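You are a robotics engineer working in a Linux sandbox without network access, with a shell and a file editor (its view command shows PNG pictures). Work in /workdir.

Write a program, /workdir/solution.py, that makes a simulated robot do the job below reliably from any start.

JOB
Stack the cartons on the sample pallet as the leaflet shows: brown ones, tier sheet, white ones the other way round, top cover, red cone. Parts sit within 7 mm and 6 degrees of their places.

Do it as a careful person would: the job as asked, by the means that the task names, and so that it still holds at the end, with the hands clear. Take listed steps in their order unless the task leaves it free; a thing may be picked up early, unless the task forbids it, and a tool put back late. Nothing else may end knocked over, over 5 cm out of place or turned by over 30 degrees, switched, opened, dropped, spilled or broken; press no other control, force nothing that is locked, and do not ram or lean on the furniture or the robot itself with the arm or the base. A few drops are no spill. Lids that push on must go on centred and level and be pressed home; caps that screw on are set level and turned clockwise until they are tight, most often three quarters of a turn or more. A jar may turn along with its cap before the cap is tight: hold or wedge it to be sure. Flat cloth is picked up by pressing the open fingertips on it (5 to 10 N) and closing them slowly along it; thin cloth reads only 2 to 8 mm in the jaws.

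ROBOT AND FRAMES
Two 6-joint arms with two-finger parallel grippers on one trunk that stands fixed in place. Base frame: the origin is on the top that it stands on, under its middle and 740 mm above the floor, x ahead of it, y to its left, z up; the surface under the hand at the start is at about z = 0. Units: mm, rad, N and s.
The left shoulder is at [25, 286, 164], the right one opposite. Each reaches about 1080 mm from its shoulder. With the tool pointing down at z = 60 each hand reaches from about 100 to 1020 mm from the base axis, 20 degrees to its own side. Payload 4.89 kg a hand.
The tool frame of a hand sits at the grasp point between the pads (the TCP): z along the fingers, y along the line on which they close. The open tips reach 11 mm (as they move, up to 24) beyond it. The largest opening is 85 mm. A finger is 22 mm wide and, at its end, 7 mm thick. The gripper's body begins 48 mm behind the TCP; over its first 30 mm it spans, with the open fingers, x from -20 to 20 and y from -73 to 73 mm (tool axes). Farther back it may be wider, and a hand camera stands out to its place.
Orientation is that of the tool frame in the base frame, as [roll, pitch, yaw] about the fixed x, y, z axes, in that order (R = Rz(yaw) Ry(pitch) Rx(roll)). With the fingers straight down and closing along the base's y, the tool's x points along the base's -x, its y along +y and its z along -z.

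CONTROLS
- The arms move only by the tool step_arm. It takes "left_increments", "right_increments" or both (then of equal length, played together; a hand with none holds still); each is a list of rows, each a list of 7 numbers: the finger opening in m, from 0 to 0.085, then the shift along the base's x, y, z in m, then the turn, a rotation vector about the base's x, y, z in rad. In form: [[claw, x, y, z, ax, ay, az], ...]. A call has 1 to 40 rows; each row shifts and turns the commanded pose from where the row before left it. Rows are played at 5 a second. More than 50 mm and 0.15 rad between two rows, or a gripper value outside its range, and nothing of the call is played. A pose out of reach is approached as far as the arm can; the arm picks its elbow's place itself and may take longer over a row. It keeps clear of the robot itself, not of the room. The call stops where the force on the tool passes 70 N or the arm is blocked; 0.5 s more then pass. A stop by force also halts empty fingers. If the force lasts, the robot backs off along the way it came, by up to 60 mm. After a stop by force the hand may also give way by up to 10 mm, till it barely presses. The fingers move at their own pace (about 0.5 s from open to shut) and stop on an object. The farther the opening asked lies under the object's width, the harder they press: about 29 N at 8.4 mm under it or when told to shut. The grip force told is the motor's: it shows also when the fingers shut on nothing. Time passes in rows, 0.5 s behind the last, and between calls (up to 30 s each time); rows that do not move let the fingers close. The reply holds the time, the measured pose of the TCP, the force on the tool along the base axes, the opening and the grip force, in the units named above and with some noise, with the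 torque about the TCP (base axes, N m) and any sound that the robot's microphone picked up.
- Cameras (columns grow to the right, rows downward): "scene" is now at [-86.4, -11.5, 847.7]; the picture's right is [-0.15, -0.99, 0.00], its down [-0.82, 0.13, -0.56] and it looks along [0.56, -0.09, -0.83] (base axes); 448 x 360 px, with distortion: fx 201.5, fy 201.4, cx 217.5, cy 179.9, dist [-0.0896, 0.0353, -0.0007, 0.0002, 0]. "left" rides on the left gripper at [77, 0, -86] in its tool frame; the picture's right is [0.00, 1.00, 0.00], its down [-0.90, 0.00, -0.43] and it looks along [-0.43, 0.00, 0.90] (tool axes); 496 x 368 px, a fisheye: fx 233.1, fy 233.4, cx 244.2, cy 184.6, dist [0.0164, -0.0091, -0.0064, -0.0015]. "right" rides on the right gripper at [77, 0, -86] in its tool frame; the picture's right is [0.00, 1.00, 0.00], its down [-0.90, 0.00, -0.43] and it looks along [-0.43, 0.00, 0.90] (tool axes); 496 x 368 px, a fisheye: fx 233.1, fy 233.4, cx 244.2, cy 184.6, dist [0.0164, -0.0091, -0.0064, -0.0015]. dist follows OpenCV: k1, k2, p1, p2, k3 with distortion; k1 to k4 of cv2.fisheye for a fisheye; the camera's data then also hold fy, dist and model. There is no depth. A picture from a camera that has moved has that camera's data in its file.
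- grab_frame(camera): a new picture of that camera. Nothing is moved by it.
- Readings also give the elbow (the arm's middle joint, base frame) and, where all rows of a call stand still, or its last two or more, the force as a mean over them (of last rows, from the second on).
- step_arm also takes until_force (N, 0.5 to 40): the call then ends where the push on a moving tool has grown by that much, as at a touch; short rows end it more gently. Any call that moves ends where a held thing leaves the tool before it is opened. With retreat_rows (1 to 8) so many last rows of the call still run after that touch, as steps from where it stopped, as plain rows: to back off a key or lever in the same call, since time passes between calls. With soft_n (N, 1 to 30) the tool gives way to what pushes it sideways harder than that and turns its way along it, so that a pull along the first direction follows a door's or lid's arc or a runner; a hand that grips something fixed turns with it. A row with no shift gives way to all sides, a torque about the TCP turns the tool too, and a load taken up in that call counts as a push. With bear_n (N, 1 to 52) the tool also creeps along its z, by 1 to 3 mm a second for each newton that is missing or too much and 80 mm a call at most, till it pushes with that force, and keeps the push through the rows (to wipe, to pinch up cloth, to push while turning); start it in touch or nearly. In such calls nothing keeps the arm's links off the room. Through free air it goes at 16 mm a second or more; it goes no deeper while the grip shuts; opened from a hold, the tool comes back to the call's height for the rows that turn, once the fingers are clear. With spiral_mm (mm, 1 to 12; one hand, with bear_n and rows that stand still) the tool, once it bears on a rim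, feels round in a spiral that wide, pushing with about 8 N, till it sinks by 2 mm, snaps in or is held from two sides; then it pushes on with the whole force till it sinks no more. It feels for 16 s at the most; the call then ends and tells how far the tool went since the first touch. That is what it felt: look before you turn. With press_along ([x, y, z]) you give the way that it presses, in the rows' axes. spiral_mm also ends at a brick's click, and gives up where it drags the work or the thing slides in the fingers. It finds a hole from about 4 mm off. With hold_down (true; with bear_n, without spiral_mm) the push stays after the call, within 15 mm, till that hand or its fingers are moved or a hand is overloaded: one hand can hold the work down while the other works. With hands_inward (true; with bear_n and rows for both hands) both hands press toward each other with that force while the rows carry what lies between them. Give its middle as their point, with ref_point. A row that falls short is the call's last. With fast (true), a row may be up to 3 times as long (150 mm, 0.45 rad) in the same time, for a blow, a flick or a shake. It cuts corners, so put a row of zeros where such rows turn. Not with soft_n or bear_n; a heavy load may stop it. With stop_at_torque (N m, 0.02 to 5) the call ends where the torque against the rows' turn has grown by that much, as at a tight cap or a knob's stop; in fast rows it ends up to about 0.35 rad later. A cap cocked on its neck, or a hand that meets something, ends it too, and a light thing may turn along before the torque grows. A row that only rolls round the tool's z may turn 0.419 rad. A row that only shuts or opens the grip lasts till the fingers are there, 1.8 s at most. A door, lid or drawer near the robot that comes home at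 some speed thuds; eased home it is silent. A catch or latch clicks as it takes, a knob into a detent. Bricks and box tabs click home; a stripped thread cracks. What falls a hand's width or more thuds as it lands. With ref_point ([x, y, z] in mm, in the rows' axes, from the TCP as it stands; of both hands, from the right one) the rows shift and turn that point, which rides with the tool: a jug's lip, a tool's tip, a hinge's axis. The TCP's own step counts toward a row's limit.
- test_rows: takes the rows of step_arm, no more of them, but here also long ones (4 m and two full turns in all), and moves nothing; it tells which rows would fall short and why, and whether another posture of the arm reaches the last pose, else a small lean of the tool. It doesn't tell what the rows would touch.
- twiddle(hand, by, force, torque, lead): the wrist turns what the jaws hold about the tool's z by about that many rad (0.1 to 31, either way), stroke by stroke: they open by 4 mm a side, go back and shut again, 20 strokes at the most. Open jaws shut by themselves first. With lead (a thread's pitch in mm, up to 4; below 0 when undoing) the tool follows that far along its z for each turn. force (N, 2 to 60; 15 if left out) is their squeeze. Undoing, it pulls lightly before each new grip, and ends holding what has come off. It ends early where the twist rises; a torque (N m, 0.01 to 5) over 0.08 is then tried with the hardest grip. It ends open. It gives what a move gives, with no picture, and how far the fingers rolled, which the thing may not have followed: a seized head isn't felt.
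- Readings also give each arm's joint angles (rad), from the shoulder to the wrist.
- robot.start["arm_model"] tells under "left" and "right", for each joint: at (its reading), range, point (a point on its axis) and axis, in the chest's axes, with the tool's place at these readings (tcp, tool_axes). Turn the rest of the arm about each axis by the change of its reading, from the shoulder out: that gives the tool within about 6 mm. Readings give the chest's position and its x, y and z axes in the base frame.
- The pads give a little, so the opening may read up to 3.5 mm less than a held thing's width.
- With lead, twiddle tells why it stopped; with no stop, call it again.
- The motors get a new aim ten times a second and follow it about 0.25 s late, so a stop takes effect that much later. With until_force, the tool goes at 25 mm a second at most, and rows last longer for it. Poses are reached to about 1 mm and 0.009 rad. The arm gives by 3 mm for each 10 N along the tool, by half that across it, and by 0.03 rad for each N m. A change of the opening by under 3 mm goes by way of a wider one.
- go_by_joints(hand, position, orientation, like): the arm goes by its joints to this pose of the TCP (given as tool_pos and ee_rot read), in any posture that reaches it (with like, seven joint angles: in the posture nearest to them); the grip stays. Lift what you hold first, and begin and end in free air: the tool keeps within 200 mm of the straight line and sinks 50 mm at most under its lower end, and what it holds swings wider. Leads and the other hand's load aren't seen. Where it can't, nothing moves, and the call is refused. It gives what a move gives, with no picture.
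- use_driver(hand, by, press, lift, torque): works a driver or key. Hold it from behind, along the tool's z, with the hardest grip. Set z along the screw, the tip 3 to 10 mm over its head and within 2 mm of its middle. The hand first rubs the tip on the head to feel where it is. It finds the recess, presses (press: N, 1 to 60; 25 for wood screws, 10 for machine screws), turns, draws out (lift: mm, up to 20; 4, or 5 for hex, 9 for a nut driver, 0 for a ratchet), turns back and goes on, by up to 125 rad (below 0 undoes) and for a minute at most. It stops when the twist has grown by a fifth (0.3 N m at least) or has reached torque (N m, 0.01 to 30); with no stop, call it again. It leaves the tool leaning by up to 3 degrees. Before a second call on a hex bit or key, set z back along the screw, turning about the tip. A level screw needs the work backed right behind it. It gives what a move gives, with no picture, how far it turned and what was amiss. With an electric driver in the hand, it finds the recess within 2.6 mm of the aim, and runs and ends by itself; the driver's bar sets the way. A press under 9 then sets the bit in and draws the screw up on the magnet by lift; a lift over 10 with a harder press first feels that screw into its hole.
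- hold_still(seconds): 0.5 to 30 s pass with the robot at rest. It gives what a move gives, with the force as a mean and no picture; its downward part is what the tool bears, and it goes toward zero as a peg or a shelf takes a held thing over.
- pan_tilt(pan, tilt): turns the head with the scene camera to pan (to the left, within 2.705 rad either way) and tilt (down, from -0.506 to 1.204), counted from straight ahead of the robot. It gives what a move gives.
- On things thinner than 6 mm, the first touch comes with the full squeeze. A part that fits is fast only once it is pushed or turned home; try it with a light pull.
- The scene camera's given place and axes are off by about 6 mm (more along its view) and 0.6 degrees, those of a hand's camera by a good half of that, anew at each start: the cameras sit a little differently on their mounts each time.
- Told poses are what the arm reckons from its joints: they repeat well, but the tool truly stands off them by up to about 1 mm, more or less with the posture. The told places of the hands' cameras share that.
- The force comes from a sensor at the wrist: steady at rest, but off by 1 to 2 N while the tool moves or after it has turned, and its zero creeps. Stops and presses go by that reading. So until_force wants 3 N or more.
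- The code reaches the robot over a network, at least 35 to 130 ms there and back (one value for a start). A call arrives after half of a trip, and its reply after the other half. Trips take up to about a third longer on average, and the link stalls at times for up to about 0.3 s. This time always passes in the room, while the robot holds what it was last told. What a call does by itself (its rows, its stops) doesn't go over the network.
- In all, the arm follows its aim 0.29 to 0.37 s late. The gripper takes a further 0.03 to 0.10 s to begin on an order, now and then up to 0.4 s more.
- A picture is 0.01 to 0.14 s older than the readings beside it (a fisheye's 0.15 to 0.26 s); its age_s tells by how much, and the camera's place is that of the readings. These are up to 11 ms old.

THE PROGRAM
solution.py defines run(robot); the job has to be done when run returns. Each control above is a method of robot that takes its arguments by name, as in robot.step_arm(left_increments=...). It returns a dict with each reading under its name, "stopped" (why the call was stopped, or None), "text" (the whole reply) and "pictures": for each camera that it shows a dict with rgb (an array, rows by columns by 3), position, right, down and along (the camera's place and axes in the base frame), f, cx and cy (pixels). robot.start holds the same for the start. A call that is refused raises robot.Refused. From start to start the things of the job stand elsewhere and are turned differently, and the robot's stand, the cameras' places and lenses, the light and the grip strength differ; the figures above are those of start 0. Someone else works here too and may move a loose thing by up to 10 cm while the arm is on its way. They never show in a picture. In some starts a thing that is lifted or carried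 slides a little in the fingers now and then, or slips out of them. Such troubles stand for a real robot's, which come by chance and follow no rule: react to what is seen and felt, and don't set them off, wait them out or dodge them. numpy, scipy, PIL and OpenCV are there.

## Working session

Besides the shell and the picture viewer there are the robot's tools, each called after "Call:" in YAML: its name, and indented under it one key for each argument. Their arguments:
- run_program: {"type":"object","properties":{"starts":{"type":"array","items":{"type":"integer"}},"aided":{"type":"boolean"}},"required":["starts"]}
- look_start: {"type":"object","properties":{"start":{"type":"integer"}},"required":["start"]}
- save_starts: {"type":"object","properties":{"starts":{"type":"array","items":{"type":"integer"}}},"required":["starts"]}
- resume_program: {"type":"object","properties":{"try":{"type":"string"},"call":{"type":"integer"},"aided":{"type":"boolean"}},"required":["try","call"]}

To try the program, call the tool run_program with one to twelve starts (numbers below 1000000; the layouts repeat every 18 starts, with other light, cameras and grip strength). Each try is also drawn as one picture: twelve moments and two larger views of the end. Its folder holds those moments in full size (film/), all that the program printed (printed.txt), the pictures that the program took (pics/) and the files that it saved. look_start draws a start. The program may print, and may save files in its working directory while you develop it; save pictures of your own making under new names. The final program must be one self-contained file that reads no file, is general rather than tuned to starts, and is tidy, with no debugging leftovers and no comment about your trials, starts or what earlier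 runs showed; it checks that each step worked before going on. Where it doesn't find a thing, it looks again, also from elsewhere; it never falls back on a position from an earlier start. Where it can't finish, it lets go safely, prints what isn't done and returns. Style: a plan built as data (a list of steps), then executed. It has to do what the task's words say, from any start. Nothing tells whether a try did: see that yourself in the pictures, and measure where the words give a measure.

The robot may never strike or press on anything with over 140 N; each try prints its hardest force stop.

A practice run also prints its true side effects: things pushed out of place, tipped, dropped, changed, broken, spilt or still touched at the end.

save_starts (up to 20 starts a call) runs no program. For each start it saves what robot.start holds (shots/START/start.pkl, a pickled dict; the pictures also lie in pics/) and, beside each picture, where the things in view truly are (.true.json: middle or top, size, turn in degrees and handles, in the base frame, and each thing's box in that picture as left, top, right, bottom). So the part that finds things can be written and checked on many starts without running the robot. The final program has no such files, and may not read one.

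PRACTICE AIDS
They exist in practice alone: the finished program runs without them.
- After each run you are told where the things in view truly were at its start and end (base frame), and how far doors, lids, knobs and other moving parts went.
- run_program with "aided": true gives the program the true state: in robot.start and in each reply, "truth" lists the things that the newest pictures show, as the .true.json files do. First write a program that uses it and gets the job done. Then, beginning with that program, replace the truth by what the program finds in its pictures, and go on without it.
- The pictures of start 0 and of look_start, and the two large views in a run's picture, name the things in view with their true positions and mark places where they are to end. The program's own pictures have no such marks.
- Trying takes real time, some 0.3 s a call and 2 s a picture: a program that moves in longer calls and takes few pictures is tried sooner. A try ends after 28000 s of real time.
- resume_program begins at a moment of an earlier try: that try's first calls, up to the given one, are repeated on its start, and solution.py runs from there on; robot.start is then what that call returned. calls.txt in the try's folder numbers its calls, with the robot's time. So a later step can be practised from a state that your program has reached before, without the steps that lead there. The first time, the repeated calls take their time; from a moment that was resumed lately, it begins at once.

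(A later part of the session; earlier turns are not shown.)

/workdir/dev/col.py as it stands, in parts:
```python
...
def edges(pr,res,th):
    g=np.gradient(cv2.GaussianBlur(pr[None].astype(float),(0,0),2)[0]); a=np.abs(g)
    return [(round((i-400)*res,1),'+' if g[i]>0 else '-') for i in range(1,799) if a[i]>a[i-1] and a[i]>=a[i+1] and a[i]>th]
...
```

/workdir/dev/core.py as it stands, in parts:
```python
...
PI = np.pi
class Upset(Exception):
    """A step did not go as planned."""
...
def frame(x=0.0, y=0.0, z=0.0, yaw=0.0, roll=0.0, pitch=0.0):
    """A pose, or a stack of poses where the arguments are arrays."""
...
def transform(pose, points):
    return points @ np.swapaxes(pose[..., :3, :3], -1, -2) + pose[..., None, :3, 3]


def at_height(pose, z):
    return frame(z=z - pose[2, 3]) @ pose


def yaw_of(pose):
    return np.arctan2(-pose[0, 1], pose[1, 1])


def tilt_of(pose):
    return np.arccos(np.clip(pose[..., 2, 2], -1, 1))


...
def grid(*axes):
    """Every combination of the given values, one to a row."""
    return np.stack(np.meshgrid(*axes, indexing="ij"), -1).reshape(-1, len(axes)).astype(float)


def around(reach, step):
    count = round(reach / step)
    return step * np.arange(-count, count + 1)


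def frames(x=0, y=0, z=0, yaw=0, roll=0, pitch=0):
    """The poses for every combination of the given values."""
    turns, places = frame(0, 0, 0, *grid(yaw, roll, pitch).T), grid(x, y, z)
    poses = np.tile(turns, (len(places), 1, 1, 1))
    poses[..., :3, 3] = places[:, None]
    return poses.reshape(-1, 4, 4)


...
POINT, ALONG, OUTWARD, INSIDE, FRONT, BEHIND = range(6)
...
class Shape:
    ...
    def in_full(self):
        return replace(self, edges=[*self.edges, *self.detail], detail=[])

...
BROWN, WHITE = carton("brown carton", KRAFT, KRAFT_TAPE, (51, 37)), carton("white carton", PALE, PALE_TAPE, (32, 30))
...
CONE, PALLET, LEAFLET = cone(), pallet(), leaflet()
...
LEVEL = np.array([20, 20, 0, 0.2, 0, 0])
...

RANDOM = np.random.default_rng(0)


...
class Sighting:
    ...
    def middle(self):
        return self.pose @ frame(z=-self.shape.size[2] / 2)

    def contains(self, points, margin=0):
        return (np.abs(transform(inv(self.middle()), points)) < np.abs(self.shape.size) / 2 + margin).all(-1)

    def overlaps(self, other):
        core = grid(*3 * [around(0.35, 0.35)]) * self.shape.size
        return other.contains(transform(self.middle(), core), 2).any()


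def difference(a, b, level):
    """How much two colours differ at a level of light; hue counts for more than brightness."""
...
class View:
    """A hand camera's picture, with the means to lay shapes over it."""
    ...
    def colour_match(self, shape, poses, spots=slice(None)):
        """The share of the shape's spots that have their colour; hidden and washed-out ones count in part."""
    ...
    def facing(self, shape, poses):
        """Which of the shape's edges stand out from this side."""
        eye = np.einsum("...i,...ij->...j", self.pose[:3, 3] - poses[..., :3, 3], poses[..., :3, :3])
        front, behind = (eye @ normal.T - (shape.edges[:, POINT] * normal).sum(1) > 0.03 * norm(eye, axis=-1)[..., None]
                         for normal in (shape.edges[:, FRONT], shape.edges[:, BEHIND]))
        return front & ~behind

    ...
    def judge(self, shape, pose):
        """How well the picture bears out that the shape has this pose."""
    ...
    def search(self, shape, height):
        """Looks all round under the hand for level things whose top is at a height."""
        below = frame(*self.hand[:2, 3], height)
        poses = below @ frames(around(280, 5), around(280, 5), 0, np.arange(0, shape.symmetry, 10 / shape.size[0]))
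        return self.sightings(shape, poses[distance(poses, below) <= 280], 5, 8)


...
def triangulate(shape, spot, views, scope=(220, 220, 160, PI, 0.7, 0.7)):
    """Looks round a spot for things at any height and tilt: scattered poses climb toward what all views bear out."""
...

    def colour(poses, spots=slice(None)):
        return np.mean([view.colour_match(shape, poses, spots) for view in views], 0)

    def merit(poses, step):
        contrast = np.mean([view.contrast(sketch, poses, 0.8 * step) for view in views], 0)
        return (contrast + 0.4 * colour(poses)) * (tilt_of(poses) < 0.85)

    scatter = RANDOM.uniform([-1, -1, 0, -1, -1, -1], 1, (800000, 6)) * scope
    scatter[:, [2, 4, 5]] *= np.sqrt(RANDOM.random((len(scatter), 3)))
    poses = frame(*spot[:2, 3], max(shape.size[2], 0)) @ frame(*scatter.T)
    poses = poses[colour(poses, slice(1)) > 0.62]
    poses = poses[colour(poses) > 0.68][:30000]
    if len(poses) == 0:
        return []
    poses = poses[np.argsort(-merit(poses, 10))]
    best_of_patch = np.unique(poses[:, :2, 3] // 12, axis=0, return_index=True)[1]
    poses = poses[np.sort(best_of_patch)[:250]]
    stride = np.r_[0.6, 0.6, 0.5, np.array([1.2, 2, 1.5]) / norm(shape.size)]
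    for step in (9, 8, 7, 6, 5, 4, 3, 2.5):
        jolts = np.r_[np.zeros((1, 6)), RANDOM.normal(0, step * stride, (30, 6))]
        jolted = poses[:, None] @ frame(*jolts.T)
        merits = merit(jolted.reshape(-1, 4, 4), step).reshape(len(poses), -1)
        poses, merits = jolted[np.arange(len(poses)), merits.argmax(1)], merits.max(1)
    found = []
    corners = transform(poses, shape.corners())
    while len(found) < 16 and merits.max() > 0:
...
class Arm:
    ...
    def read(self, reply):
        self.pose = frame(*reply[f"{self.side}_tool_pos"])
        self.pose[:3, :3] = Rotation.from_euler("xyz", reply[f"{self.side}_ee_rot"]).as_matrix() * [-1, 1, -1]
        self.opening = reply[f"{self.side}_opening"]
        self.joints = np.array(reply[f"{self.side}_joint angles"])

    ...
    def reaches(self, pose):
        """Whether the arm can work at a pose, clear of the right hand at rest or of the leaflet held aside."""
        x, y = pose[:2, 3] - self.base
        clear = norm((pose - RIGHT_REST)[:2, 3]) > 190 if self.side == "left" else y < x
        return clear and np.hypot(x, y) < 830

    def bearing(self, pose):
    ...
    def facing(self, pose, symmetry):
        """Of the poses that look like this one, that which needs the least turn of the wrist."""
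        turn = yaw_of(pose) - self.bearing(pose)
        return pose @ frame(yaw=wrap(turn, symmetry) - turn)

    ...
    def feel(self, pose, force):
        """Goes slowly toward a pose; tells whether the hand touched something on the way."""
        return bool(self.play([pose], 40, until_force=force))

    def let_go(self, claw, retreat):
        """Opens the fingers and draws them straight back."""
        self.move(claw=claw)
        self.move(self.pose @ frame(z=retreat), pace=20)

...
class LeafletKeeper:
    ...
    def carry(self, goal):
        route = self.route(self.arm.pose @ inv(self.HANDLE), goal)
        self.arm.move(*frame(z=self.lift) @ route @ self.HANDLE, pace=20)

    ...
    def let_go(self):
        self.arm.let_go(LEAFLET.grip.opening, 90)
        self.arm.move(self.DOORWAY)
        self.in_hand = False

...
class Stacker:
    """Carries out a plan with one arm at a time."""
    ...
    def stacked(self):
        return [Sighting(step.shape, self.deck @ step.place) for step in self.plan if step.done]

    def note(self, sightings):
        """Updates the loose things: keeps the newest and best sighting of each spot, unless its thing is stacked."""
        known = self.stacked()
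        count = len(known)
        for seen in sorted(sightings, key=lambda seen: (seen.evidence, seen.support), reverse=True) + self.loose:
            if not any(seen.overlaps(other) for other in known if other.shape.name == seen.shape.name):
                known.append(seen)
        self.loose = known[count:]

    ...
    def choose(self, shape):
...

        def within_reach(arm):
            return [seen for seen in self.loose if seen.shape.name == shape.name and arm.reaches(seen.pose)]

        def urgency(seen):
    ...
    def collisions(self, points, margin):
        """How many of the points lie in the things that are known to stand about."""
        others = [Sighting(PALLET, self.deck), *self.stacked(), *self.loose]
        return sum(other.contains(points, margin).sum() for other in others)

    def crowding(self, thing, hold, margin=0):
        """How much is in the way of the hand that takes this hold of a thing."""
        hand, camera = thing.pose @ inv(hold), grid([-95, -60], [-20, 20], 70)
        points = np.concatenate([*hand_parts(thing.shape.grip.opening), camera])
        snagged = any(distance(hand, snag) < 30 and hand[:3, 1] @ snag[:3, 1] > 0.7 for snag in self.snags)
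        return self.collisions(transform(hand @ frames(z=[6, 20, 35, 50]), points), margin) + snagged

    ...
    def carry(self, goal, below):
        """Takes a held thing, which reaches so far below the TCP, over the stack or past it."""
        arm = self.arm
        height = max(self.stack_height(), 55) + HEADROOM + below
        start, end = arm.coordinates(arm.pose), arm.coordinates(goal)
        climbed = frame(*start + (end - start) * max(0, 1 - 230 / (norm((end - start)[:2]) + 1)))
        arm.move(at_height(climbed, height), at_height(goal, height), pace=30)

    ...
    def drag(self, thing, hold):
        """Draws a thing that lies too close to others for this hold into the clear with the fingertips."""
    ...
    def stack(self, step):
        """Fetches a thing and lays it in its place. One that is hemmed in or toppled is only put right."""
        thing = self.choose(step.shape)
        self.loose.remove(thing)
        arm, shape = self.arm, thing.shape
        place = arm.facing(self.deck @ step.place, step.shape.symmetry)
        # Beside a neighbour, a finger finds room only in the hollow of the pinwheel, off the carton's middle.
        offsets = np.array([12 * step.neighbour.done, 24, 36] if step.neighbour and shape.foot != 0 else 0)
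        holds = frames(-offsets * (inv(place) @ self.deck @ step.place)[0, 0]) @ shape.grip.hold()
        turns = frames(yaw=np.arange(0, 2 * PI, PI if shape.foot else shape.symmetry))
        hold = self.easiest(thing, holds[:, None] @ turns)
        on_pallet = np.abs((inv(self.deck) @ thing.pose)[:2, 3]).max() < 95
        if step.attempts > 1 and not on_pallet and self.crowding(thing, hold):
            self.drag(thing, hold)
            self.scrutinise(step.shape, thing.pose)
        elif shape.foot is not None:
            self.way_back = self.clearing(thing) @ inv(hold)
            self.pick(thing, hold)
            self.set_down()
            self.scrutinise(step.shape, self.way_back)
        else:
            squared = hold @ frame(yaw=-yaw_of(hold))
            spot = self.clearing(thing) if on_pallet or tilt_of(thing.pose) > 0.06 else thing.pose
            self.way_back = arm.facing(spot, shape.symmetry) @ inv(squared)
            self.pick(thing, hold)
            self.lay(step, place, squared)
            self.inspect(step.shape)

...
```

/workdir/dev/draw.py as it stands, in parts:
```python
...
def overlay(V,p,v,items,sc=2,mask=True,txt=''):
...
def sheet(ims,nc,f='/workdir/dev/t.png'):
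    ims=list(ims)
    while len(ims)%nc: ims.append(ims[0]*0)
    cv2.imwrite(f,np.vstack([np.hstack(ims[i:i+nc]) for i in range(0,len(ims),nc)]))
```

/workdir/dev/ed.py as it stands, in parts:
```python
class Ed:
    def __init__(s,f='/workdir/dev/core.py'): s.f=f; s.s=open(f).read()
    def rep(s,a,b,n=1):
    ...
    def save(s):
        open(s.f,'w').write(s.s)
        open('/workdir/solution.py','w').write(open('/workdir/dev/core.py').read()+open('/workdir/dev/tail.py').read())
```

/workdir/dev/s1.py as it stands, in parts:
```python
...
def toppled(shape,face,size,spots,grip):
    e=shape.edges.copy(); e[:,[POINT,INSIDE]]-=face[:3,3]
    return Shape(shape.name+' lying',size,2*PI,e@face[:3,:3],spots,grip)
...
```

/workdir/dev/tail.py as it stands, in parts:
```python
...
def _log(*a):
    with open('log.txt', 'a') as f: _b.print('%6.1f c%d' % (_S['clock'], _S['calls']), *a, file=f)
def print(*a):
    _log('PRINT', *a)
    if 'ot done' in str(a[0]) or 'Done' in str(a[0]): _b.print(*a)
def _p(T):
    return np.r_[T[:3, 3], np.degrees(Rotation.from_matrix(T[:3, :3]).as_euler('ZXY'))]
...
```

```bash
cd /workdir && cat > dev/phantom.py <<'E'
import re,glob,sys,numpy as np
lo=int(sys.argv[1]); good=[]; seen=set()
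for f in sorted(glob.glob('runs/*/log.txt')):
    if int(f.split('/')[1][:3])<lo: continue
    for l in open(f):
        m=re.search(r'(scrut|loose) (.*?) \[(.*?)\] sup ([\d.]+) ev (\S+)(?: ERR \[(.*?)\])?',l)
        if not m: continue
        key=(f,m[2],m[3])
        if key in seen: continue
        seen.add(key)
        e=np.array(m[6].split(),float) if m[6] else np.full(4,999)
        if np.linalg.norm(e[:3])>(25 if 'cone' in m[2] else 12): print(f.split('/')[1],l.split()[1],m[1],m[2],np.array(m[3].split(),float).round().astype(int),m[4],e.round().astype(int))
        elif m[1]=='scrut': good.append(float(m[4]))
print(len(good),np.percentile(good,[0,2,5,10,25,50,75]))
E
python3 dev/phantom.py 22 | cut -c1-160 | tail -50
```

```text
028_start98 c17 loose white carton [ 670 -422   55   26    0    0] 0.68 [ 2 53  0 23]
030_start103 c17 loose white carton [ 627 -435   55   10    0    0] 0.73 [-18  32   0  -1]
040_start1128 c254 scrut white carton/foot1.6 [492 -94  95 179  -1   0] 0.61 [ 28  84 -56  89]
154 [0.62   0.6906 0.7165 0.75   0.78   0.82   0.86  ]
```

```bash
cd /workdir && cat dev/slip.py; echo ------; cat dev/hem.py; cat dev/rep2.sh; python3 - <<'E'
import sys
sys.path.insert(0,'/workdir/dev'); from ed import Ed
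e=Ed()
e.rep('''def tilt_of(pose):''','''def levelled(pose):
    return frame(*pose[:3, 3], yaw_of(pose))


def tilt_of(pose):''')
e.rep('''    def overlaps(self, other):
        core = grid(*3 * [around(0.35, 0.35)]) * self.shape.size
        return other.contains(transform(self.middle(), core), 2).any()
''','''    def overlaps(self, other):
        return other.contains(transform(self.middle(), CORE * self.shape.size), 2).any()

    def sunk_in(self, other):
        return other.contains(transform(self.middle(), CORE * self.shape.size * [1, 1, 0]), -12).any()
''')
e.rep('''RANDOM = np.random.default_rng(0)
''','''CORE = grid(*3 * [around(0.35, 0.35)])  # points well inside a unit cube
RANDOM = np.random.default_rng(0)
''')
e.rep('''        """Updates the loose things: keeps the newest and best sighting of each spot, unless its thing is stacked."""
        known = self.stacked()
        count = len(known)
''','''        """Updates the loose things: keeps the newest and best sighting of each spot that the stack leaves free."""
        known = self.stacked()
        count = len(known)
        sightings = [seen for seen in sightings if not any(map(seen.sunk_in, known))]
''')
e.rep('''        return [Sighting(step.shape, self.deck @ step.place) for step in self.plan if step.done]
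''','''        load = [Sighting(step.shape, self.deck @ step.place) for step in self.plan if step.done]
        return [Sighting(PALLET, self.deck), *load]
''')
e.rep('''        others = [Sighting(PALLET, self.deck), *self.stacked(), *self.loose]
        return sum(other.contains(points, margin).sum() for other in others)
''','''        return sum(other.contains(points, margin).sum() for other in self.stacked() + self.loose)
''')
e.rep('''        return clear and np.hypot(x, y) < 830
''','''        wrist = pose @ frame(z=300)
        return clear and norm(wrist[:2, 3] - self.base) < 830
''')
e.rep('''        def within_reach(arm):
            return [seen for seen in self.loose if seen.shape.name == shape.name and arm.reaches(seen.pose)]
''','''        def access(seen):
            return seen.pose if self.left.reaches(seen.pose) or self.right.reaches(seen.pose) else levelled(seen.pose)

        def within_reach(arm):
            return [seen for seen in self.loose if seen.shape.name == shape.name and arm.reaches(access(seen))]
''')
e.rep('''        if step.attempts > 1 and not on_pallet and self.crowding(thing, hold):
            self.drag(thing, hold)
''','''        hemmed_in = step.attempts > 1 and not on_pallet and self.crowding(thing, hold)
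        if hemmed_in or not arm.reaches(thing.pose):
            self.drag(replace(thing, pose=levelled(thing.pose)), hold)
''')
e.save()
E
awk 'length>120' dev/core.py
```

```text
# deliberate drops near the stack, for practising the recovery
_D = dict(arm=None, rng=None, n=0)
def _before_lay(s, step, place, hold):
    if _D['rng'] is None: _D['rng'] = np.random.default_rng(int(abs(s.left.mount[0, 3]) * 1e6))
    if step.attempts == 1 and _D['rng'].random() < _P.get(step.shape.name, 0): _D['arm'] = s.deck
_wrap(Stacker, 'lay', before=_before_lay)
_carry = Stacker.carry
def _carry2(s, goal, below):
    if _D['arm'] is not None: _D['go'] = _D['rng'].uniform(*_R); _D['arm'] = None
    _carry(s, goal, below)
Stacker.carry = _carry2
_step = _Proxy.step_arm
def _step2(s, **k):
    if not _D.get('go'): return _step(s, **k)
    key = [a for a in k if 'incr' in a][0]; rows = np.array(k[key]); left = np.cumsum(norm(rows[::-1, 1:3], axis=1))[::-1] * 1000
    i = max(0, int((left > _D['go']).sum()) - 1); _D['go'] = 0; claw = rows[0, 0]
    rows = rows[:i + 2]; rows[i:, 0] += 0.022
    r = _step(s, **{key: rows.tolist()}); _log('DROP at', r[key.split('_')[0] + '_tool_pos'])
    r = _step(s, **{key: [[claw, 0, 0, 0, 0, 0, 0]] * 2})
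    return dict(r, stopped='dropped on purpose')
_Proxy.step_arm = _step2
------

# sets a thing down tight beside a neighbour, for practising the recovery
_H = dict(rng=None)
_lay = Stacker.lay
def _lay2(s, step, place, hold):
    if _H['rng'] is None: _H['rng'] = np.random.default_rng(int(abs(s.left.mount[0, 3]) * 1e6))
    rng = _H['rng']
    if step.attempts == 1 and step.name in _HEM:
        near = [o for o in s.loose if 'carton' in o.shape.name and s.arm.reaches(o.pose)]
        for _ in range(300 * bool(near)):
            o = near[rng.integers(len(near))]; gap = rng.uniform(1, 12); side = rng.choice([-1, 1])
            half = step.shape.size[1] / 2
            T = at_height(o.pose, step.shape.size[2]) @ frame(rng.uniform(-20, 20), side * (25 + half + gap)); far = T @ frame(0, side * 25)
            pts = np.concatenate([transform(p, step.shape.edges[:, POINT]) for p in (T, far, far @ frame(0, side * 22))]) * [1, 1, 0] + [0, 0, 20]
            if s.collisions(pts, 0) or T[0, 3] > 690 or not -700 < T[1, 3] < 430 or not s.arm.reaches(far): continue
            arm = s.arm; h = arm.facing(far, step.shape.symmetry if step.shape is not CONE else PI) @ inv(hold)
            s.carry(h, 70); arm.feel(frame(z=-10) @ h, 5); arm.let_go(66, 60)
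            p = frame(*(far @ frame(0, side * (half + 19)))[:2, 3], 100, yaw_of(h)); arm.move(p, claw=0); arm.move(at_height(p, 45), pace=15)
            arm.feel(frame(*(T - far)[:2, 3] * 30 / 25) @ arm.pose, 8); arm.move(at_height(p, 45), at_height(p, 120))
            _log('DROP hemmed', _p(T), gap)
            raise Upset('on purpose')
    _lay(s, step, place, hold)
Stacker.lay = _lay2
#!/bin/bash
for f in /workdir/runs/$1*/log.txt; do echo "== $f"; grep -e DROP -e PRINT -e Error -e SHORT -e "done .*?" -e "chose.*-inf" -e "scrut.*tilt [1-9]" $f | grep -v -e "on purpose" | sed -e 's/ev -inf //' -e 's/: the held.*one//' -e 's/  */ /g' -e 's/\.[0-9]\([] ]\)/\1/g' -e 's/\.\([] ]\)/\1/g' -e 's/ carton//' -e 's/PRINT //' | cut -c1-130; done
```

```bash
cd /workdir && cat > dev/lean.py <<'E'

# lets cartons go over the rim of the stack, for practising the recovery
_L = dict(rng=None)
_lay = Stacker.lay
def _lay3(s, step, place, hold):
    if _L['rng'] is None: _L['rng'] = np.random.default_rng(int(abs(s.left.mount[0, 3]) * 1e6))
    rng = _L['rng']
    if step.attempts == 1 and step.name in _LEAN:
        for _ in range(100):
            side = rng.choice([0, 0, 0, PI / 2, -PI / 2])
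            T = at_height(s.deck, place[2, 3]) @ frame(yaw=side) @ frame(rng.uniform(100, 125), rng.uniform(-60, 60), 0, rng.uniform(-.4, .4))
            pts = transform(T, step.shape.edges[:, POINT]) - [0, 0, 20]
            if any(o.contains(pts, 8).any() for o in s.stacked()) or not s.arm.reaches(T): continue
            arm = s.arm; h = arm.facing(T, PI) @ inv(hold)
            s.carry(h, 70); arm.feel(frame(z=8) @ h, 5); arm.let_go(80, 70)
            _log('DROP lean', _p(T))
            raise Upset('on purpose')
    _lay(s, step, place, hold)
Stacker.lay = _lay3
E
(cat dev/core.py dev/tail.py dev/lean.py; echo "_LEAN=['brown carton 1','brown carton 2','brown carton 3','white carton 1','white carton 4']") > solution.py
```

```text
(no output)
```

Call:
run_program:
  starts: [116,121,125,127]
  aided: true

```text
start 116: the program ran to its end; ended at 2585 s after 735 calls; force stops 0; side effects: seal carton on the floor; picture: runs/041_start116/film.png
truly, at the start (base frame, mm): pourer carton middle [674.0, -378.0, 28.0], turned -154.0 degrees; pourer carton middle [639.0, 26.0, 28.0], turned 4.0 degrees; pourer carton middle [381.0, -202.0, 28.0], turned 81.0 degrees; pourer carton middle [630.0, 106.0, 28.0], turned 176.0 degrees; seal carton middle [703.0, 218.0, 28.0], turned -65.0 degrees; seal carton middle [668.0, -475.0, 28.0], turned -177.0 degrees; seal carton middle [536.0, 302.0, 28.0], turned -121.0 degrees; seal carton middle [507.0, -546.0, 28.0], turned 6.0 degrees; small tier sheet middle [465.0, -385.0, 20.0], turned 90.0 degrees; top cover middle [442.0, 67.0, 12.0], turned 85.0 degrees; warning cone middle [399.0, 215.0, 35.0], turned -76.0 degrees; sample pallet middle [520.0, -150.0, 18.0], turned 90.0 degrees
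truly, at the end (base frame, mm): pourer carton middle [494.0, -205.0, 64.0], turned 180.0 degrees; pourer carton middle [547.0, -92.0, 64.0], turned 0.0 degrees; pourer carton middle [463.0, -123.0, 64.0], turned 90.0 degrees; seal carton middle [546.0, -207.0, 123.0], turned 0.0 degrees; seal carton middle [577.0, -123.0, 123.0], turned 90.0 degrees; seal carton middle [463.0, -175.0, 123.0], turned 90.0 degrees; small tier sheet middle [521.0, -149.0, 93.0], turned 90.0 degrees; top cover middle [442.0, 67.0, 12.0], turned 85.0 degrees; warning cone middle [399.0, 215.0, 35.0], turned -76.0 degrees
Not done: white carton 4, top cover, red cone

start 121: the program ran to its end; ended at 1186 s after 475 calls; force stops 0; side effects: none; picture: runs/041_start121/film.png
truly, at the start (base frame, mm): pourer carton middle [691.0, -267.0, 28.0], turned -97.0 degrees; pourer carton middle [687.0, -74.0, 28.0], turned 81.0 degrees; pourer carton middle [454.0, -552.0, 28.0], turned 37.0 degrees; pourer carton middle [653.0, 100.0, 28.0], turned -104.0 degrees; seal carton middle [571.0, 403.0, 28.0], turned -15.0 degrees; seal carton middle [645.0, -467.0, 28.0], turned -169.0 degrees; seal carton middle [649.0, 268.0, 28.0], turned 157.0 degrees; seal carton middle [631.0, -606.0, 28.0], turned -25.0 degrees; small tier sheet middle [465.0, -385.0, 20.0], turned 90.0 degrees; top cover middle [462.0, 77.0, 12.0], turned 25.0 degrees; warning cone middle [370.0, 331.0, 35.0], turned -95.0 degrees; sample pallet middle [520.0, -150.0, 18.0], turned 90.0 degrees; leaflet middle [193.0, -82.0, 133.0], turned 84.0 degrees
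truly, at the end (base frame, mm): pourer carton middle [463.0, -123.0, 64.0], turned 90.0 degrees; pourer carton middle [494.0, -206.0, 64.0], turned 0.0 degrees; seal carton middle [493.0, -93.0, 123.0], turned 0.0 degrees; seal carton middle [464.0, -176.0, 123.0], turned 90.0 degrees; seal carton middle [547.0, -206.0, 123.0], turned 0.0 degrees; small tier sheet middle [521.0, -150.0, 93.0], turned 90.0 degrees; top cover middle [520.0, -150.0, 142.0], turned 90.0 degrees; warning cone middle [520.0, -149.0, 188.0], turned -90.0 degrees
Done: the pallet is stacked.

start 125: the program ran to its end; ended at 2590 s after 725 calls; force stops 0; side effects: none; picture: runs/041_start125/film.png
truly, at the start (base frame, mm): pourer carton middle [655.0, -330.0, 28.0], turned -63.0 degrees; pourer carton middle [666.0, 48.0, 28.0], turned -165.0 degrees; pourer carton middle [469.0, -611.0, 28.0], turned -46.0 degrees; pourer carton middle [672.0, -69.0, 28.0], turned -94.0 degrees; seal carton middle [649.0, 378.0, 28.0], turned -161.0 degrees; seal carton middle [652.0, -503.0, 28.0], turned -172.0 degrees; seal carton middle [658.0, 208.0, 28.0], turned -59.0 degrees; seal carton middle [682.0, -602.0, 28.0], turned 175.0 degrees; small tier sheet middle [465.0, -385.0, 20.0], turned 90.0 degrees; top cover middle [480.0, 80.0, 12.0], turned 179.0 degrees; warning cone middle [434.0, 243.0, 35.0], turned -52.0 degrees; sample pallet middle [520.0, -150.0, 18.0], turned 90.0 degrees
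truly, at the end (base frame, mm): pourer carton middle [464.0, -123.0, 64.0], turned 90.0 degrees; pourer carton middle [493.0, -206.0, 64.0], turned 0.0 degrees; pourer carton middle [547.0, -93.0, 64.0], turned 0.0 degrees; seal carton middle [577.0, -123.0, 123.0], turned 90.0 degrees; seal carton middle [704.0, -120.0, 55.0], turned -94.0 degrees; seal carton middle [547.0, -208.0, 123.0], turned 0.0 degrees; seal carton middle [463.0, -177.0, 123.0], turned -90.0 degrees; small tier sheet middle [520.0, -149.0, 93.0], turned 90.0 degrees; top cover middle [480.0, 80.0, 12.0], turned 179.0 degrees; warning cone middle [434.0, 243.0, 35.0], turned -52.0 degrees
Not done: white carton 4, top cover, red cone

start 127: the program ran to its end; ended at 1057 s after 447 calls; force stops 0; side effects: none; picture: runs/041_start127/film.png
truly, at the start (base frame, mm): pourer carton middle [667.0, -325.0, 28.0], turned 0.0 degrees; pourer carton middle [663.0, 9.0, 28.0], turned -175.0 degrees; pourer carton middle [636.0, -405.0, 28.0], turned -176.0 degrees; pourer carton middle [665.0, 96.0, 28.0], turned -173.0 degrees; seal carton middle [651.0, 184.0, 28.0], turned 177.0 degrees; seal carton middle [673.0, -137.0, 28.0], turned 95.0 degrees; seal carton middle [630.0, 358.0, 28.0], turned 124.0 degrees; seal carton middle [592.0, -565.0, 28.0], turned 170.0 degrees; small tier sheet middle [465.0, -385.0, 20.0], turned 90.0 degrees; top cover middle [385.0, 85.0, 12.0], turned 87.0 degrees; warning cone middle [475.0, 241.0, 35.0], turned -122.0 degrees; leaflet middle [228.0, -238.0, 133.0], turned 88.0 degrees; sample pallet middle [520.0, -150.0, 18.0], turned 90.0 degrees
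truly, at the end (base frame, mm): pourer carton middle [463.0, -123.0, 64.0], turned 90.0 degrees; pourer carton middle [492.0, -208.0, 64.0], turned 180.0 degrees; seal carton middle [463.0, -178.0, 123.0], turned -90.0 degrees; seal carton middle [492.0, -94.0, 123.0], turned 180.0 degrees; seal carton middle [546.0, -207.0, 123.0], turned -180.0 degrees; small tier sheet middle [521.0, -152.0, 93.0], turned 90.0 degrees; top cover middle [520.0, -149.0, 142.0], turned 90.0 degrees; warning cone middle [519.0, -151.0, 188.0], turned -90.0 degrees; leaflet middle [228.0, -237.0, 133.0], turned 88.0 degrees
Done: the pallet is stacked.
```

```bash
cd /workdir && cp dev/core.py solution.py; dev/rep2.sh 041 | grep -v scrut
```

```text
== /workdir/runs/041_start116/log.txt
 89 c32 DROP lean [ 637 -127 91 -18 0 0 ]
 103 c40 chose left brown [630 106 55 175 0 0 ] sup 0.82 ERR [ 0 0 -0 -0] tilt 0
 210 c82 chose right brown [ 659 -137 74 160 0 -27] sup 0.80 ERR [ 0 -4 1 -0] tilt 23
 261 c99 DROP lean [ 511 -262 91 -99 0 0 ]
 280 c110 chose right brown [ 510 -270 86 79 1 -9] sup 0.90 ERR [-0 -1 0 0] tilt 10
 344 c134 chose right brown [ 380 -202 54 81 -0 0] sup 0.74 ERR [-0 -0 -1 0] tilt 0
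 370 c147 DROP lean [ 462 -263 91 -95 0 0 ]
 389 c158 chose right brown [ 461 -274 85 -96 -1 9] sup 0.90 ERR [-0 -1 -0 0] tilt 10
 452 c182 chose right brown [ 672 -378 57 -154 0 -0] sup 0.72 ERR [-1 -1 1 -0] tilt 0
 535 c235 DROP lean [ 620 -123 150 2 0 0 ]
 937 c374 Upset: no white is to be seen
1251 c443 Upset: no white is to be seen
1567 c512 Upset: no white is to be seen
1881 c581 Upset: no white is to be seen
2189 c650 Upset: no white is to be seen
2502 c721 Upset: no white is to be seen
2584 c735 Not done: white 4, top cover, red cone
== /workdir/runs/041_start121/log.txt
 77 c26 Upset: stopped in row 6 (left hand)
 90 c34 chose left brown [687 -73 54 81 0 0] sup 0.78 ERR [ 0 0 -1 0] tilt 0
 152 c54 chose left brown [ 653 101 54 -103 0 -0] sup 0.76 ERR [ 0 1 -0 0] tilt 0
 180 c67 DROP lean [ 632 -155 91 18 0 0 ]
 273 c98 chose right brown [ 654 -155 75 -161 -8 -23] sup 0.85 ERR [-0 1 0 -3] tilt 25
 354 c135 DROP lean [ 642 -188 91 4 0 0 ]
 371 c146 chose right brown [ 664 -183 72 7 2 21] sup 0.83 ERR [-1 0 0 -1] tilt 22
 528 c223 DROP lean [475 -26 150 90 0 0 ]
 543 c231 chose right white/foot0 [476 -52 120 -87 0 45 ] sup 0.82 ERR [-0 0 1 0] tilt 45
 625 c255 chose right white [ 410 -540 55 -40 -0 0] sup 0.90 ERR [-1 1 0 0] tilt 0
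 686 c275 chose right white [ 630 -604 55 -24 0 0] sup 0.86 ERR [-1 1 -0 0] tilt 0
 809 c339 DROP lean [463 -46 150 69 0 0 ]
 825 c350 chose left white/foot-1 [531 -20 49 14 -0 0] sup 0.70 ERR [ 0 1 -0 0 ] tilt 90
 825 c350 drag
 882 c361 chose left white/foot-1 [ 569 -21 49 -168 -0 -1] sup 0.70 ERR [ -0 1 -0 -180 ] tilt 90
 882 c361 drag
 939 c372 chose left white/foot-1 [582 -9 48 11 -3 -0] sup 0.75 ERR [ 0 -1 -1 -0] tilt 90
1025 c398 chose left white [558 318 54 89 -0 -0] sup 0.92 ERR [ 0 0 -0 0] tilt 0
1130 c447 Upset: the red cone has slipped out
1131 c448 Upset: stopped in row 1 (left hand)
1145 c456 chose left red cone [368 332 69 176 0 0 ] sup 0.85 ERR [-0 0 -0 1 ] tilt 0
1185 c475 Done: the pallet is stacked.
== /workdir/runs/041_start125/log.txt
 94 c34 DROP lean [ 639 -145 91 6 0 0 ]
 109 c42 chose left brown [ 665 47 56 -165 0 -0] sup 0.78 ERR [-0 -0 0 -0] tilt 0
 213 c82 chose right brown [ 660 -142 74 7 2 22] sup 0.73 ERR [ 0 -0 0 -0] tilt 23
 262 c99 DROP lean [ 636 -128 91 -1 0 0 ]
 278 c110 chose right brown [ 660 -135 73 175 1 -22] sup 0.79 ERR [ 0 -0 0 0] tilt 23
 344 c134 chose right brown [ 654 -330 55 117 -0 -0] sup 0.82 ERR [-0 -0 -0 -0 ] tilt 0
 370 c147 DROP lean [ 641 -206 91 14 0 0 ]
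 387 c158 chose right brown [ 660 -206 73 -164 -6 -21] sup 0.78 ERR [-0 -0 0 -2] tilt 22
 541 c235 DROP lean [ 643 -104 150 -18 0 0 ]
 940 c370 Upset: no white is to be seen
1255 c439 Upset: no white is to be seen
1569 c506 Upset: no white is to be seen
1884 c575 Upset: no white is to be seen
2191 c642 Upset: no white is to be seen
2507 c711 Upset: no white is to be seen
2590 c725 Not done: white 4, top cover, red cone
== /workdir/runs/041_start127/log.txt
 85 c30 DROP lean [ 635 -162 91 -2 0 0 ]
 100 c38 chose left brown [ 614 -170 103 2 0 -14] sup 0.77 ERR [-0 -0 0 -0 ] tilt 14
 198 c77 DROP lean [ 640 -126 91 21 0 0 ]
 216 c88 chose left brown [ 615 -125 104 16 -2 -15] sup 0.77 ERR [ 0 -0 0 -0] tilt 15
 370 c147 DROP lean [ 556 -268 91 -102 0 0 ]
 389 c158 chose right brown [ 557 -277 85 77 1 -9] sup 0.86 ERR [0 0 0 0] tilt 10
 454 c182 chose right brown [ 636 -404 55 3 0 0] sup 0.79 ERR [ 0 0 0 -0] tilt 0
 541 c235 DROP lean [641 -96 150 2 0 0 ]
 554 c243 chose right white/foot-1 [676 2 50 -87 0 -0] sup 0.87 ERR [ 1 0 0 -0] tilt 90
 638 c267 chose right white [ 403 -544 55 49 1 -0] sup 0.92 ERR [-0 -0 -0 -0] tilt 0
 704 c287 chose right white [ 593 -565 55 -9 -0 0] sup 0.81 ERR [ 1 -1 -0 0] tilt 0
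 827 c351 DROP lean [485 -40 150 106 0 0 ]
 844 c362 chose left white/foot-1 [560 -9 56 -2 -16 0] sup 0.74 ERR [ -0 -1 1 -179] tilt 105
 930 c388 chose left white [537 392 56 100 -0 -0 ] sup 0.87 ERR [ 0 -0 0 -0 ] tilt 0
1056 c447 Done: the pallet is stacked.
```

```bash
cd /workdir && python3 - <<'E'
import pickle
P=pickle.load(open('runs/041_start125/pics.pkl','rb'))
for i,p in enumerate(P[:130]):
    if p['clock']>535 and (p['tag'] in('scrutinise','survey')):
        t=[t for t in p['truth'] if t['name']=='seal carton' and t['centre'][0]>690 and t['centre'][2]>40]
        print(i,p['cam'],p['tag'],round(p['clock']),p['hand'][:3,3].round(),[(x['centre'],x['box']) for x in t])
E
cat dev/draw.py | head -40
```

```text
import cv2,numpy as np
def overlay(V,p,v,items,sc=2,mask=True,txt=''):
    im=cv2.resize(p['rgb'][:,:,::-1],None,fx=sc,fy=sc,interpolation=cv2.INTER_CUBIC)
    if mask:
        c,_=cv2.findContours(cv2.resize(np.uint8(v.clear),None,fx=sc,fy=sc),cv2.RETR_LIST,cv2.CHAIN_APPROX_NONE); cv2.drawContours(im,c,-1,(255,255,0),1)
    for sh,T in items:
        pts,n,px,off=v.find_edges(sh,T,1.5)
        for q,o in zip(px,off):
            cv2.circle(im,tuple(np.int32(((q+.5)*sc-.5)*16)),20,(255,0,0) if abs(o)<=1.25 else (0,0,255),-1,cv2.LINE_AA,4)
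    cv2.putText(im,txt,(3,16),0,0.55,(0,255,255),1)
    return im
def sheet(ims,nc,f='/workdir/dev/t.png'):
    ims=list(ims)
    while len(ims)%nc: ims.append(ims[0]*0)
    cv2.imwrite(f,np.vstack([np.hstack(ims[i:i+nc]) for i in range(0,len(ims),nc)]))Traceback (most recent call last):
  File "<stdin>", line 6, in <module>
KeyError: 'box'
```

```bash
cd /workdir && cat > /tmp/a.py <<'E'
import pickle,sys,numpy as np
sys.path.insert(0,'dev'); import core as C, draw
P=pickle.load(open('runs/041_start125/pics.pkl','rb'))
sh=C.WHITE.toppled[1]; ims=[]
for i,p in enumerate(P[:125]):
    if p['clock']>535 and p['tag']=='scrutinise' and abs(p['hand'][1,3]+120)<260:
        v=C.View(p,p['hand'],p['opening'],p['mount'])
        t=[t for t in p['truth'] if t['name']=='seal carton' and t['centre'][0]>690 and t['centre'][2]>40]
        if not t: continue
        c=t[0]['centre']
        poses=C.frames(c[0],c[1],110,np.radians(np.arange(0,360,3)))
        cm=v.colour_match(sh,poses)
        r=[v.judge(sh,T) for T in poses]; k=int(np.argmax([x.support for x in r]))
        print(i,p['cam'],p['hand'][:3,3].round(),c,t[0]['yaw'],t[0]['tilt'],'best yaw',k*3,'sup %.2f col %.2f max %.2f'%(r[k].support,cm[k],cm.max()))
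        if len(ims)<3: ims.append(draw.overlay(C,p,v,[(sh,poses[k])],sc=1,txt=str(i)))
draw.sheet(ims,3)
E
python3 /tmp/a.py
```

```text
65 right [615. -86. 250.] [704.0, -120.0, 55.0] -94.0 90 best yaw 171 sup 0.81 col 1.00 max 1.00
66 right [ 602. -111.  250.] [704.0, -120.0, 55.0] -94.0 90 best yaw 174 sup 0.69 col 1.00 max 1.00
67 right [ 627. -122.  250.] [704.0, -120.0, 55.0] -94.0 90 best yaw 174 sup 0.65 col 1.00 max 1.00
87 left [ 524. -186.  290.] [704.0, -120.0, 55.0] -94.0 90 best yaw 174 sup 0.76 col 0.80 max 0.80
88 left [ 494. -186.  290.] [704.0, -120.0, 55.0] -94.0 90 best yaw 171 sup 0.51 col 1.00 max 1.00
89 left [ 498. -215.  290.] [704.0, -120.0, 55.0] -94.0 90 best yaw 174 sup 0.63 col 1.00 max 1.00
90 left [519.  69. 290.] [704.0, -120.0, 55.0] -94.0 90 best yaw 171 sup 0.78 col 1.00 max 1.00
91 left [492.  59. 290.] [704.0, -120.0, 55.0] -94.0 90 best yaw 174 sup 0.62 col 1.00 max 1.00
92 left [501.  31. 290.] [704.0, -120.0, 55.0] -94.0 90 best yaw 171 sup 0.61 col 1.00 max 1.00
99 right [ 512. -280.  290.] [704.0, -120.0, 55.0] -94.0 90 best yaw 174 sup 0.67 col 0.93 max 1.00
100 right [ 490. -299.  289.] [704.0, -120.0, 55.0] -94.0 90 best yaw 0 sup 0.00 col 0.60 max 0.60
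101 right [ 510. -320.  290.] [704.0, -120.0, 55.0] -94.0 90 best yaw 0 sup 0.00 col 0.60 max 0.60
111 right [ 512. -280.  290.] [704.0, -120.0, 55.0] -94.0 90 best yaw 174 sup 0.67 col 0.93 max 1.00
112 right [ 491. -300.  290.] [704.0, -120.0, 55.0] -94.0 90 best yaw 0 sup 0.00 col 0.60 max 0.60
113 right [ 510. -320.  290.] [704.0, -120.0, 55.0] -94.0 90 best yaw 0 sup 0.00 col 0.60 max 0.60
121 left [ 525. -186.  291.] [704.0, -120.0, 55.0] -94.0 90 best yaw 174 sup 0.76 col 0.80 max 0.87
122 left [ 496. -186.  290.] [704.0, -120.0, 55.0] -94.0 90 best yaw 171 sup 0.54 col 1.00 max 1.00
123 left [ 496. -216.  289.] [704.0, -120.0, 55.0] -94.0 90 best yaw 174 sup 0.60 col 1.00 max 1.00
124 left [519.  68. 289.] [704.0, -120.0, 55.0] -94.0 90 best yaw 171 sup 0.84 col 1.00 max 1.00
```

View /workdir/dev/t.png

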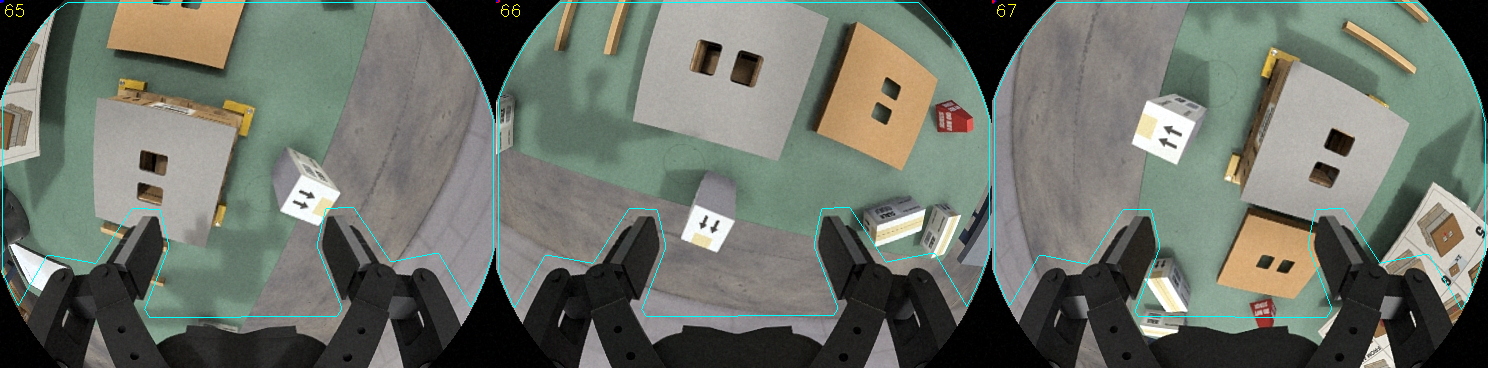

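```bash
cd /workdir && cat > dev/mkbench.py <<'E'
import pickle,glob,sys,numpy as np
sys.path.insert(0,'dev'); import core as C
out=[]; seen=set()
for f in sorted(glob.glob('runs/*/pics.pkl')):
    if int(f.split('/')[1][:3])<16: continue
    P=pickle.load(open(f,'rb')); i=0
    while i+2<len(P):
        if not all(P[i+k].get('tag')=='scrutinise' and 'mount' in P[i+k] for k in range(3)): i+=1; continue
        tri=P[i:i+3]; i+=3
        over=tri[1]['hand']@C.frame(20)
        T={(t['name'],tuple(t['centre'])):t for p in tri for t in p['truth']}
        for t in T.values():
            c=np.array(t['centre'])
            if t['name'] not in('pourer carton','seal carton','warning cone') or t['tilt']<8 or np.abs(c[:2]-over[:2,3]).max()>210: continue
            key=(f,t['name'],tuple(c//6)); n=sum(k[0]==key for k in seen)
            k2=(key,tuple(over[:2,3]//40))
            if n>=2 or k2 in seen: continue
            seen.add(k2)
            out.append(dict(run=f.split('/')[1],i=i-3,pics=tri,over=C.frame(*over[:3,3]),t=t))
pickle.dump(out,open('dev/bench.pkl','wb')); print(len(out))
import collections
print(collections.Counter((o['t']['name'],int(round(o['t']['tilt']/45)),o['t']['centre'][2]>45) for o in out))
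E
python3 dev/mkbench.py
cat > dev/bench.py <<'E'
import os; os.environ['OMP_NUM_THREADS']=os.environ['OPENBLAS_NUM_THREADS']='1'
import pickle,sys,time,importlib,numpy as np,cv2
cv2.setNumThreads(1)
sys.path.insert(0,'dev'); C=importlib.import_module(sys.argv[1])
B=pickle.load(open('dev/bench.pkl','rb'))
S={'pourer carton':C.BROWN,'seal carton':C.WHITE,'warning cone':C.CONE}
def go(k):
    b=B[k]; t=b['t']; sh=S[t['name']]; C.RANDOM=np.random.default_rng(k)
    V=[C.View(p,p['hand'],p['opening'],p['mount']) for p in b['pics']]; t0=time.process_time()
    found=[s for f in (sh.in_full(),*sh.toppled) for s in C.triangulate(f,b['over'],V)]
    cs=np.array([x['centre'] for p in b['pics'] for x in p['truth'] if x['name']==t['name']])
    near=[s for s in found if np.linalg.norm(s.middle()[:3,3]-t['centre'])<(22 if sh is C.CONE else 8)]
    false=[s for s in found if np.linalg.norm(s.middle()[:3,3]-cs,axis=1).min()>40 and s.pose[0,3]>340]
    return k,max([s.support for s in near],default=0),max([s.support for s in false],default=0),time.process_time()-t0
if __name__=='__main__':
    import multiprocessing as mp
    ks=[int(a) for a in sys.argv[2:]] or range(len(B))
    with mp.Pool(2) as pool: R=pool.map(go,ks,1)
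    for k,s,f,dt in R:
        b=B[k]
        if s<0.66 or f>0.57: print(k,b['run'],b['i'],b['t']['name'],b['t']['centre'],b['t']['tilt'],b['over'][:2,3].round(),'hit %.2f false %.2f'%(s,f))
    print('found',sum(r[1]>0.6 for r in R),'of',len(R),'false',sum(r[2]>0.6 for r in R),'time',np.mean([r[3] for r in R]))
E
nohup python3 dev/bench.py core > /tmp/b0.txt 2>&1 &
sleep 2
```

```text
52
Counter({('seal carton', 2, False): 13, ('pourer carton', 2, False): 8, ('pourer carton', 0, True): 7, ('pourer carton', 1, True): 6, ('seal carton', 1, True): 4, ('warning cone', 2, False): 4, ('seal carton', 3, False): 2, ('pourer carton', 0, False): 2, ('seal carton', 3, True): 2, ('seal carton', 2, True): 2, ('seal carton', 4, False): 1, ('seal carton', 1, False): 1})
```

```bash
for i in $(seq 57); do grep -q "^found" /tmp/b0.txt && break; sleep 10; done; cat /tmp/b0.txt
```

```text
(no output)
```

```bash
for i in $(seq 57); do grep -q "^found" /tmp/b0.txt && break; sleep 10; done; cat /tmp/b0.txt
```

```text
0 019_start73 75 seal carton [518.0, -391.0, 35.0] 156 [ 510. -200.] hit 0.00 false 0.39
1 019_start73 129 seal carton [518.0, -391.0, 35.0] 156 [ 510. -200.] hit 0.00 false 0.35
8 019_start76 58 seal carton [565.0, -283.0, 25.0] 90 [ 517. -176.] hit 0.63 false 0.39
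9 019_start76 72 seal carton [496.0, -27.0, 65.0] 67 [ 520. -150.] hit 0.51 false 0.37
10 019_start76 72 seal carton [565.0, -283.0, 25.0] 90 [ 520. -150.] hit 0.60 false 0.40
13 022_start81 102 warning cone [475.0, -7.0, 19.0] 103 [ 521. -123.] hit 0.38 false 0.00
14 022_start81 108 warning cone [475.0, -7.0, 19.0] 103 [ 510. -200.] hit 0.31 false 0.07
16 022_start86 113 warning cone [509.0, -10.0, 19.0] 103 [ 530. -123.] hit 0.43 false 0.22
34 041_start116 65 seal carton [671.0, -238.0, -715.0] 90 [ 621. -123.] hit 0.00 false 0.38
35 041_start116 88 seal carton [671.0, -238.0, -715.0] 90 [ 509. -200.] hit 0.00 false 0.35
46 041_start125 87 seal carton [704.0, -120.0, 55.0] 90 [ 509. -200.] hit 0.00 false 0.47
found 42 of 52 false 0 time 25.06213394092308
```

```bash
cd /workdir && cat > dev/bench2.py <<'E'
import os; os.environ['OMP_NUM_THREADS']=os.environ['OPENBLAS_NUM_THREADS']='1'
import pickle,sys,time,importlib,numpy as np,cv2
cv2.setNumThreads(1)
sys.path.insert(0,'dev'); C=importlib.import_module(sys.argv[1]); N=int(sys.argv[2])
B=pickle.load(open('dev/bench.pkl','rb'))
S={'pourer carton':C.BROWN,'seal carton':C.WHITE,'warning cone':C.CONE}
def go(a):
    k,seed=a; b=B[k]; t=b['t']; sh=S[t['name']]; C.RANDOM=np.random.default_rng(seed*100+k)
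    V=[C.View(p,p['hand'],p['opening'],p['mount']) for p in b['pics']]; t0=time.process_time()
    f=sh.toppled[0] if sh is C.CONE else sh.in_full() if t['tilt']<45 else sh.toppled[2] if t['tilt']>135 else sh.toppled[1] if t['foot_top_z'][1]-t['foot_top_z'][0]>100 else sh.toppled[0]
    found=C.triangulate(f,b['over'],V)
    near=[s for s in found if np.linalg.norm(s.middle()[:3,3]-t['centre'])<(22 if sh is C.CONE else 8)]
    return max([s.support for s in near],default=0),time.process_time()-t0
if __name__=='__main__':
    import multiprocessing as mp
    ks=[int(a) for a in sys.argv[3:]] or [k for k in range(len(B)) if B[k]['t']['centre'][2]>0]
    with mp.Pool(2) as pool: R=np.array(pool.map(go,[(k,s) for k in ks for s in range(N)],1)).reshape(len(ks),N,2)
    for k,r in zip(ks,R):
        b=B[k]
        if r[:,0].min()<0.6 or np.ptp(r[:,0])>0.1: print(k,b['run'],b['i'],b['t']['name'][:6],b['t']['centre'],b['t']['tilt'],b['over'][:2,3].round(),r[:,0].round(2))
    print('found',(R[...,0]>0.6).sum(),'of',R[...,0].size,'time',R[...,1].mean())
E
timeout 575 python3 dev/bench2.py core 3
```

```text
0 019_start73 75 seal c [518.0, -391.0, 35.0] 156 [ 510. -200.] [0. 0. 0.]
1 019_start73 129 seal c [518.0, -391.0, 35.0] 156 [ 510. -200.] [0. 0. 0.]
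9 019_start76 72 seal c [496.0, -27.0, 65.0] 67 [ 520. -150.] [0.   0.   0.51]
11 019_start76 75 seal c [496.0, -27.0, 65.0] 67 [492. -95.] [0.76 0.61 0.76]
12 019_start76 91 seal c [498.0, -17.0, 61.0] 59 [509. -88.] [0.   0.   0.47]
13 022_start81 102 warnin [475.0, -7.0, 19.0] 103 [ 521. -123.] [0.41 0.4  0.39]
14 022_start81 108 warnin [475.0, -7.0, 19.0] 103 [ 510. -200.] [0. 0. 0.]
15 022_start86 60 seal c [586.0, -294.0, 35.0] 24 [ 546. -299.] [0.83 0.69 0.83]
16 022_start86 113 warnin [509.0, -10.0, 19.0] 103 [ 530. -123.] [0.44 0.44 0.44]
23 022_start87 67 pourer [664.0, -172.0, 25.0] 90 [ 556. -151.] [0.84 0.84 0.62]
40 041_start121 93 seal c [570.0, -23.0, 25.0] 90 [531. -19.] [0.7  0.57 0.7 ]
45 041_start125 65 seal c [704.0, -120.0, 55.0] 90 [ 621. -105.] [0.8 0.  0.8]
46 041_start125 87 seal c [704.0, -120.0, 55.0] 90 [ 509. -200.] [0. 0. 0.]
found 124 of 150 time 6.897705584553334
```

```bash
cd /workdir && cp dev/core.py dev/coreb.py && python3 - <<'E'
p='/workdir/dev/coreb.py'; s=open(p).read()
i=s.index('    scatter = RANDOM.uniform('); j=s.index('    stride = np.r_')
s=s[:i]+'''    def seeds(spread, tries, count):
        scatter = RANDOM.uniform([-1, -1, 0, -1, -1, -1], 1, (tries, 6)) * spread
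        scatter[:, [2, 4, 5]] *= np.sqrt(RANDOM.random((tries, 3)))
        poses = frame(*spot[:2, 3], max(shape.size[2], 0)) @ frame(*scatter.T)
        poses = poses[colour(poses, slice(1)) > 0.62]
        poses = poses[colour(poses) > 0.68][:30000]
        poses = poses[np.argsort(-merit(poses, 10))]
        best_of_patch = np.unique(poses[:, :2, 3] // 12, axis=0, return_index=True)[1]
        return poses[np.sort(best_of_patch)[:count]]

    poses = np.r_[seeds(scope * np.sign(LEVEL), 200000, 80), seeds(scope, 800000, 250)]
    if len(poses) == 0:
        return []
'''+s[j:]
open(p,'w').write(s)
E
timeout 575 python3 dev/bench2.py coreb 4 0 1 8 9 10 11 12 13 14 15 16 23 40 45 46; python3 - <<'E'
import pickle,sys
sys.path.insert(0,'/workdir/dev'); import draw, cv2
B=pickle.load(open('/workdir/dev/bench.pkl','rb'))
draw.sheet([cv2.resize(p['rgb'][:,:,::-1],(446,331)) for k in (0,16) for p in B[k]['pics']],3)
E
```

```text
0 019_start73 75 seal c [518.0, -391.0, 35.0] 156 [ 510. -200.] [0. 0. 0. 0.]
1 019_start73 129 seal c [518.0, -391.0, 35.0] 156 [ 510. -200.] [0. 0. 0. 0.]
9 019_start76 72 seal c [496.0, -27.0, 65.0] 67 [ 520. -150.] [0. 0. 0. 0.]
13 022_start81 102 warnin [475.0, -7.0, 19.0] 103 [ 521. -123.] [0.44 0.52 0.51 0.53]
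14 022_start81 108 warnin [475.0, -7.0, 19.0] 103 [ 510. -200.] [0. 0. 0. 0.]
16 022_start86 113 warnin [509.0, -10.0, 19.0] 103 [ 530. -123.] [0.44 0.44 0.43 0.43]
46 041_start125 87 seal c [704.0, -120.0, 55.0] 90 [ 509. -200.] [0. 0. 0. 0.]
found 32 of 60 time 8.835773226383333
```

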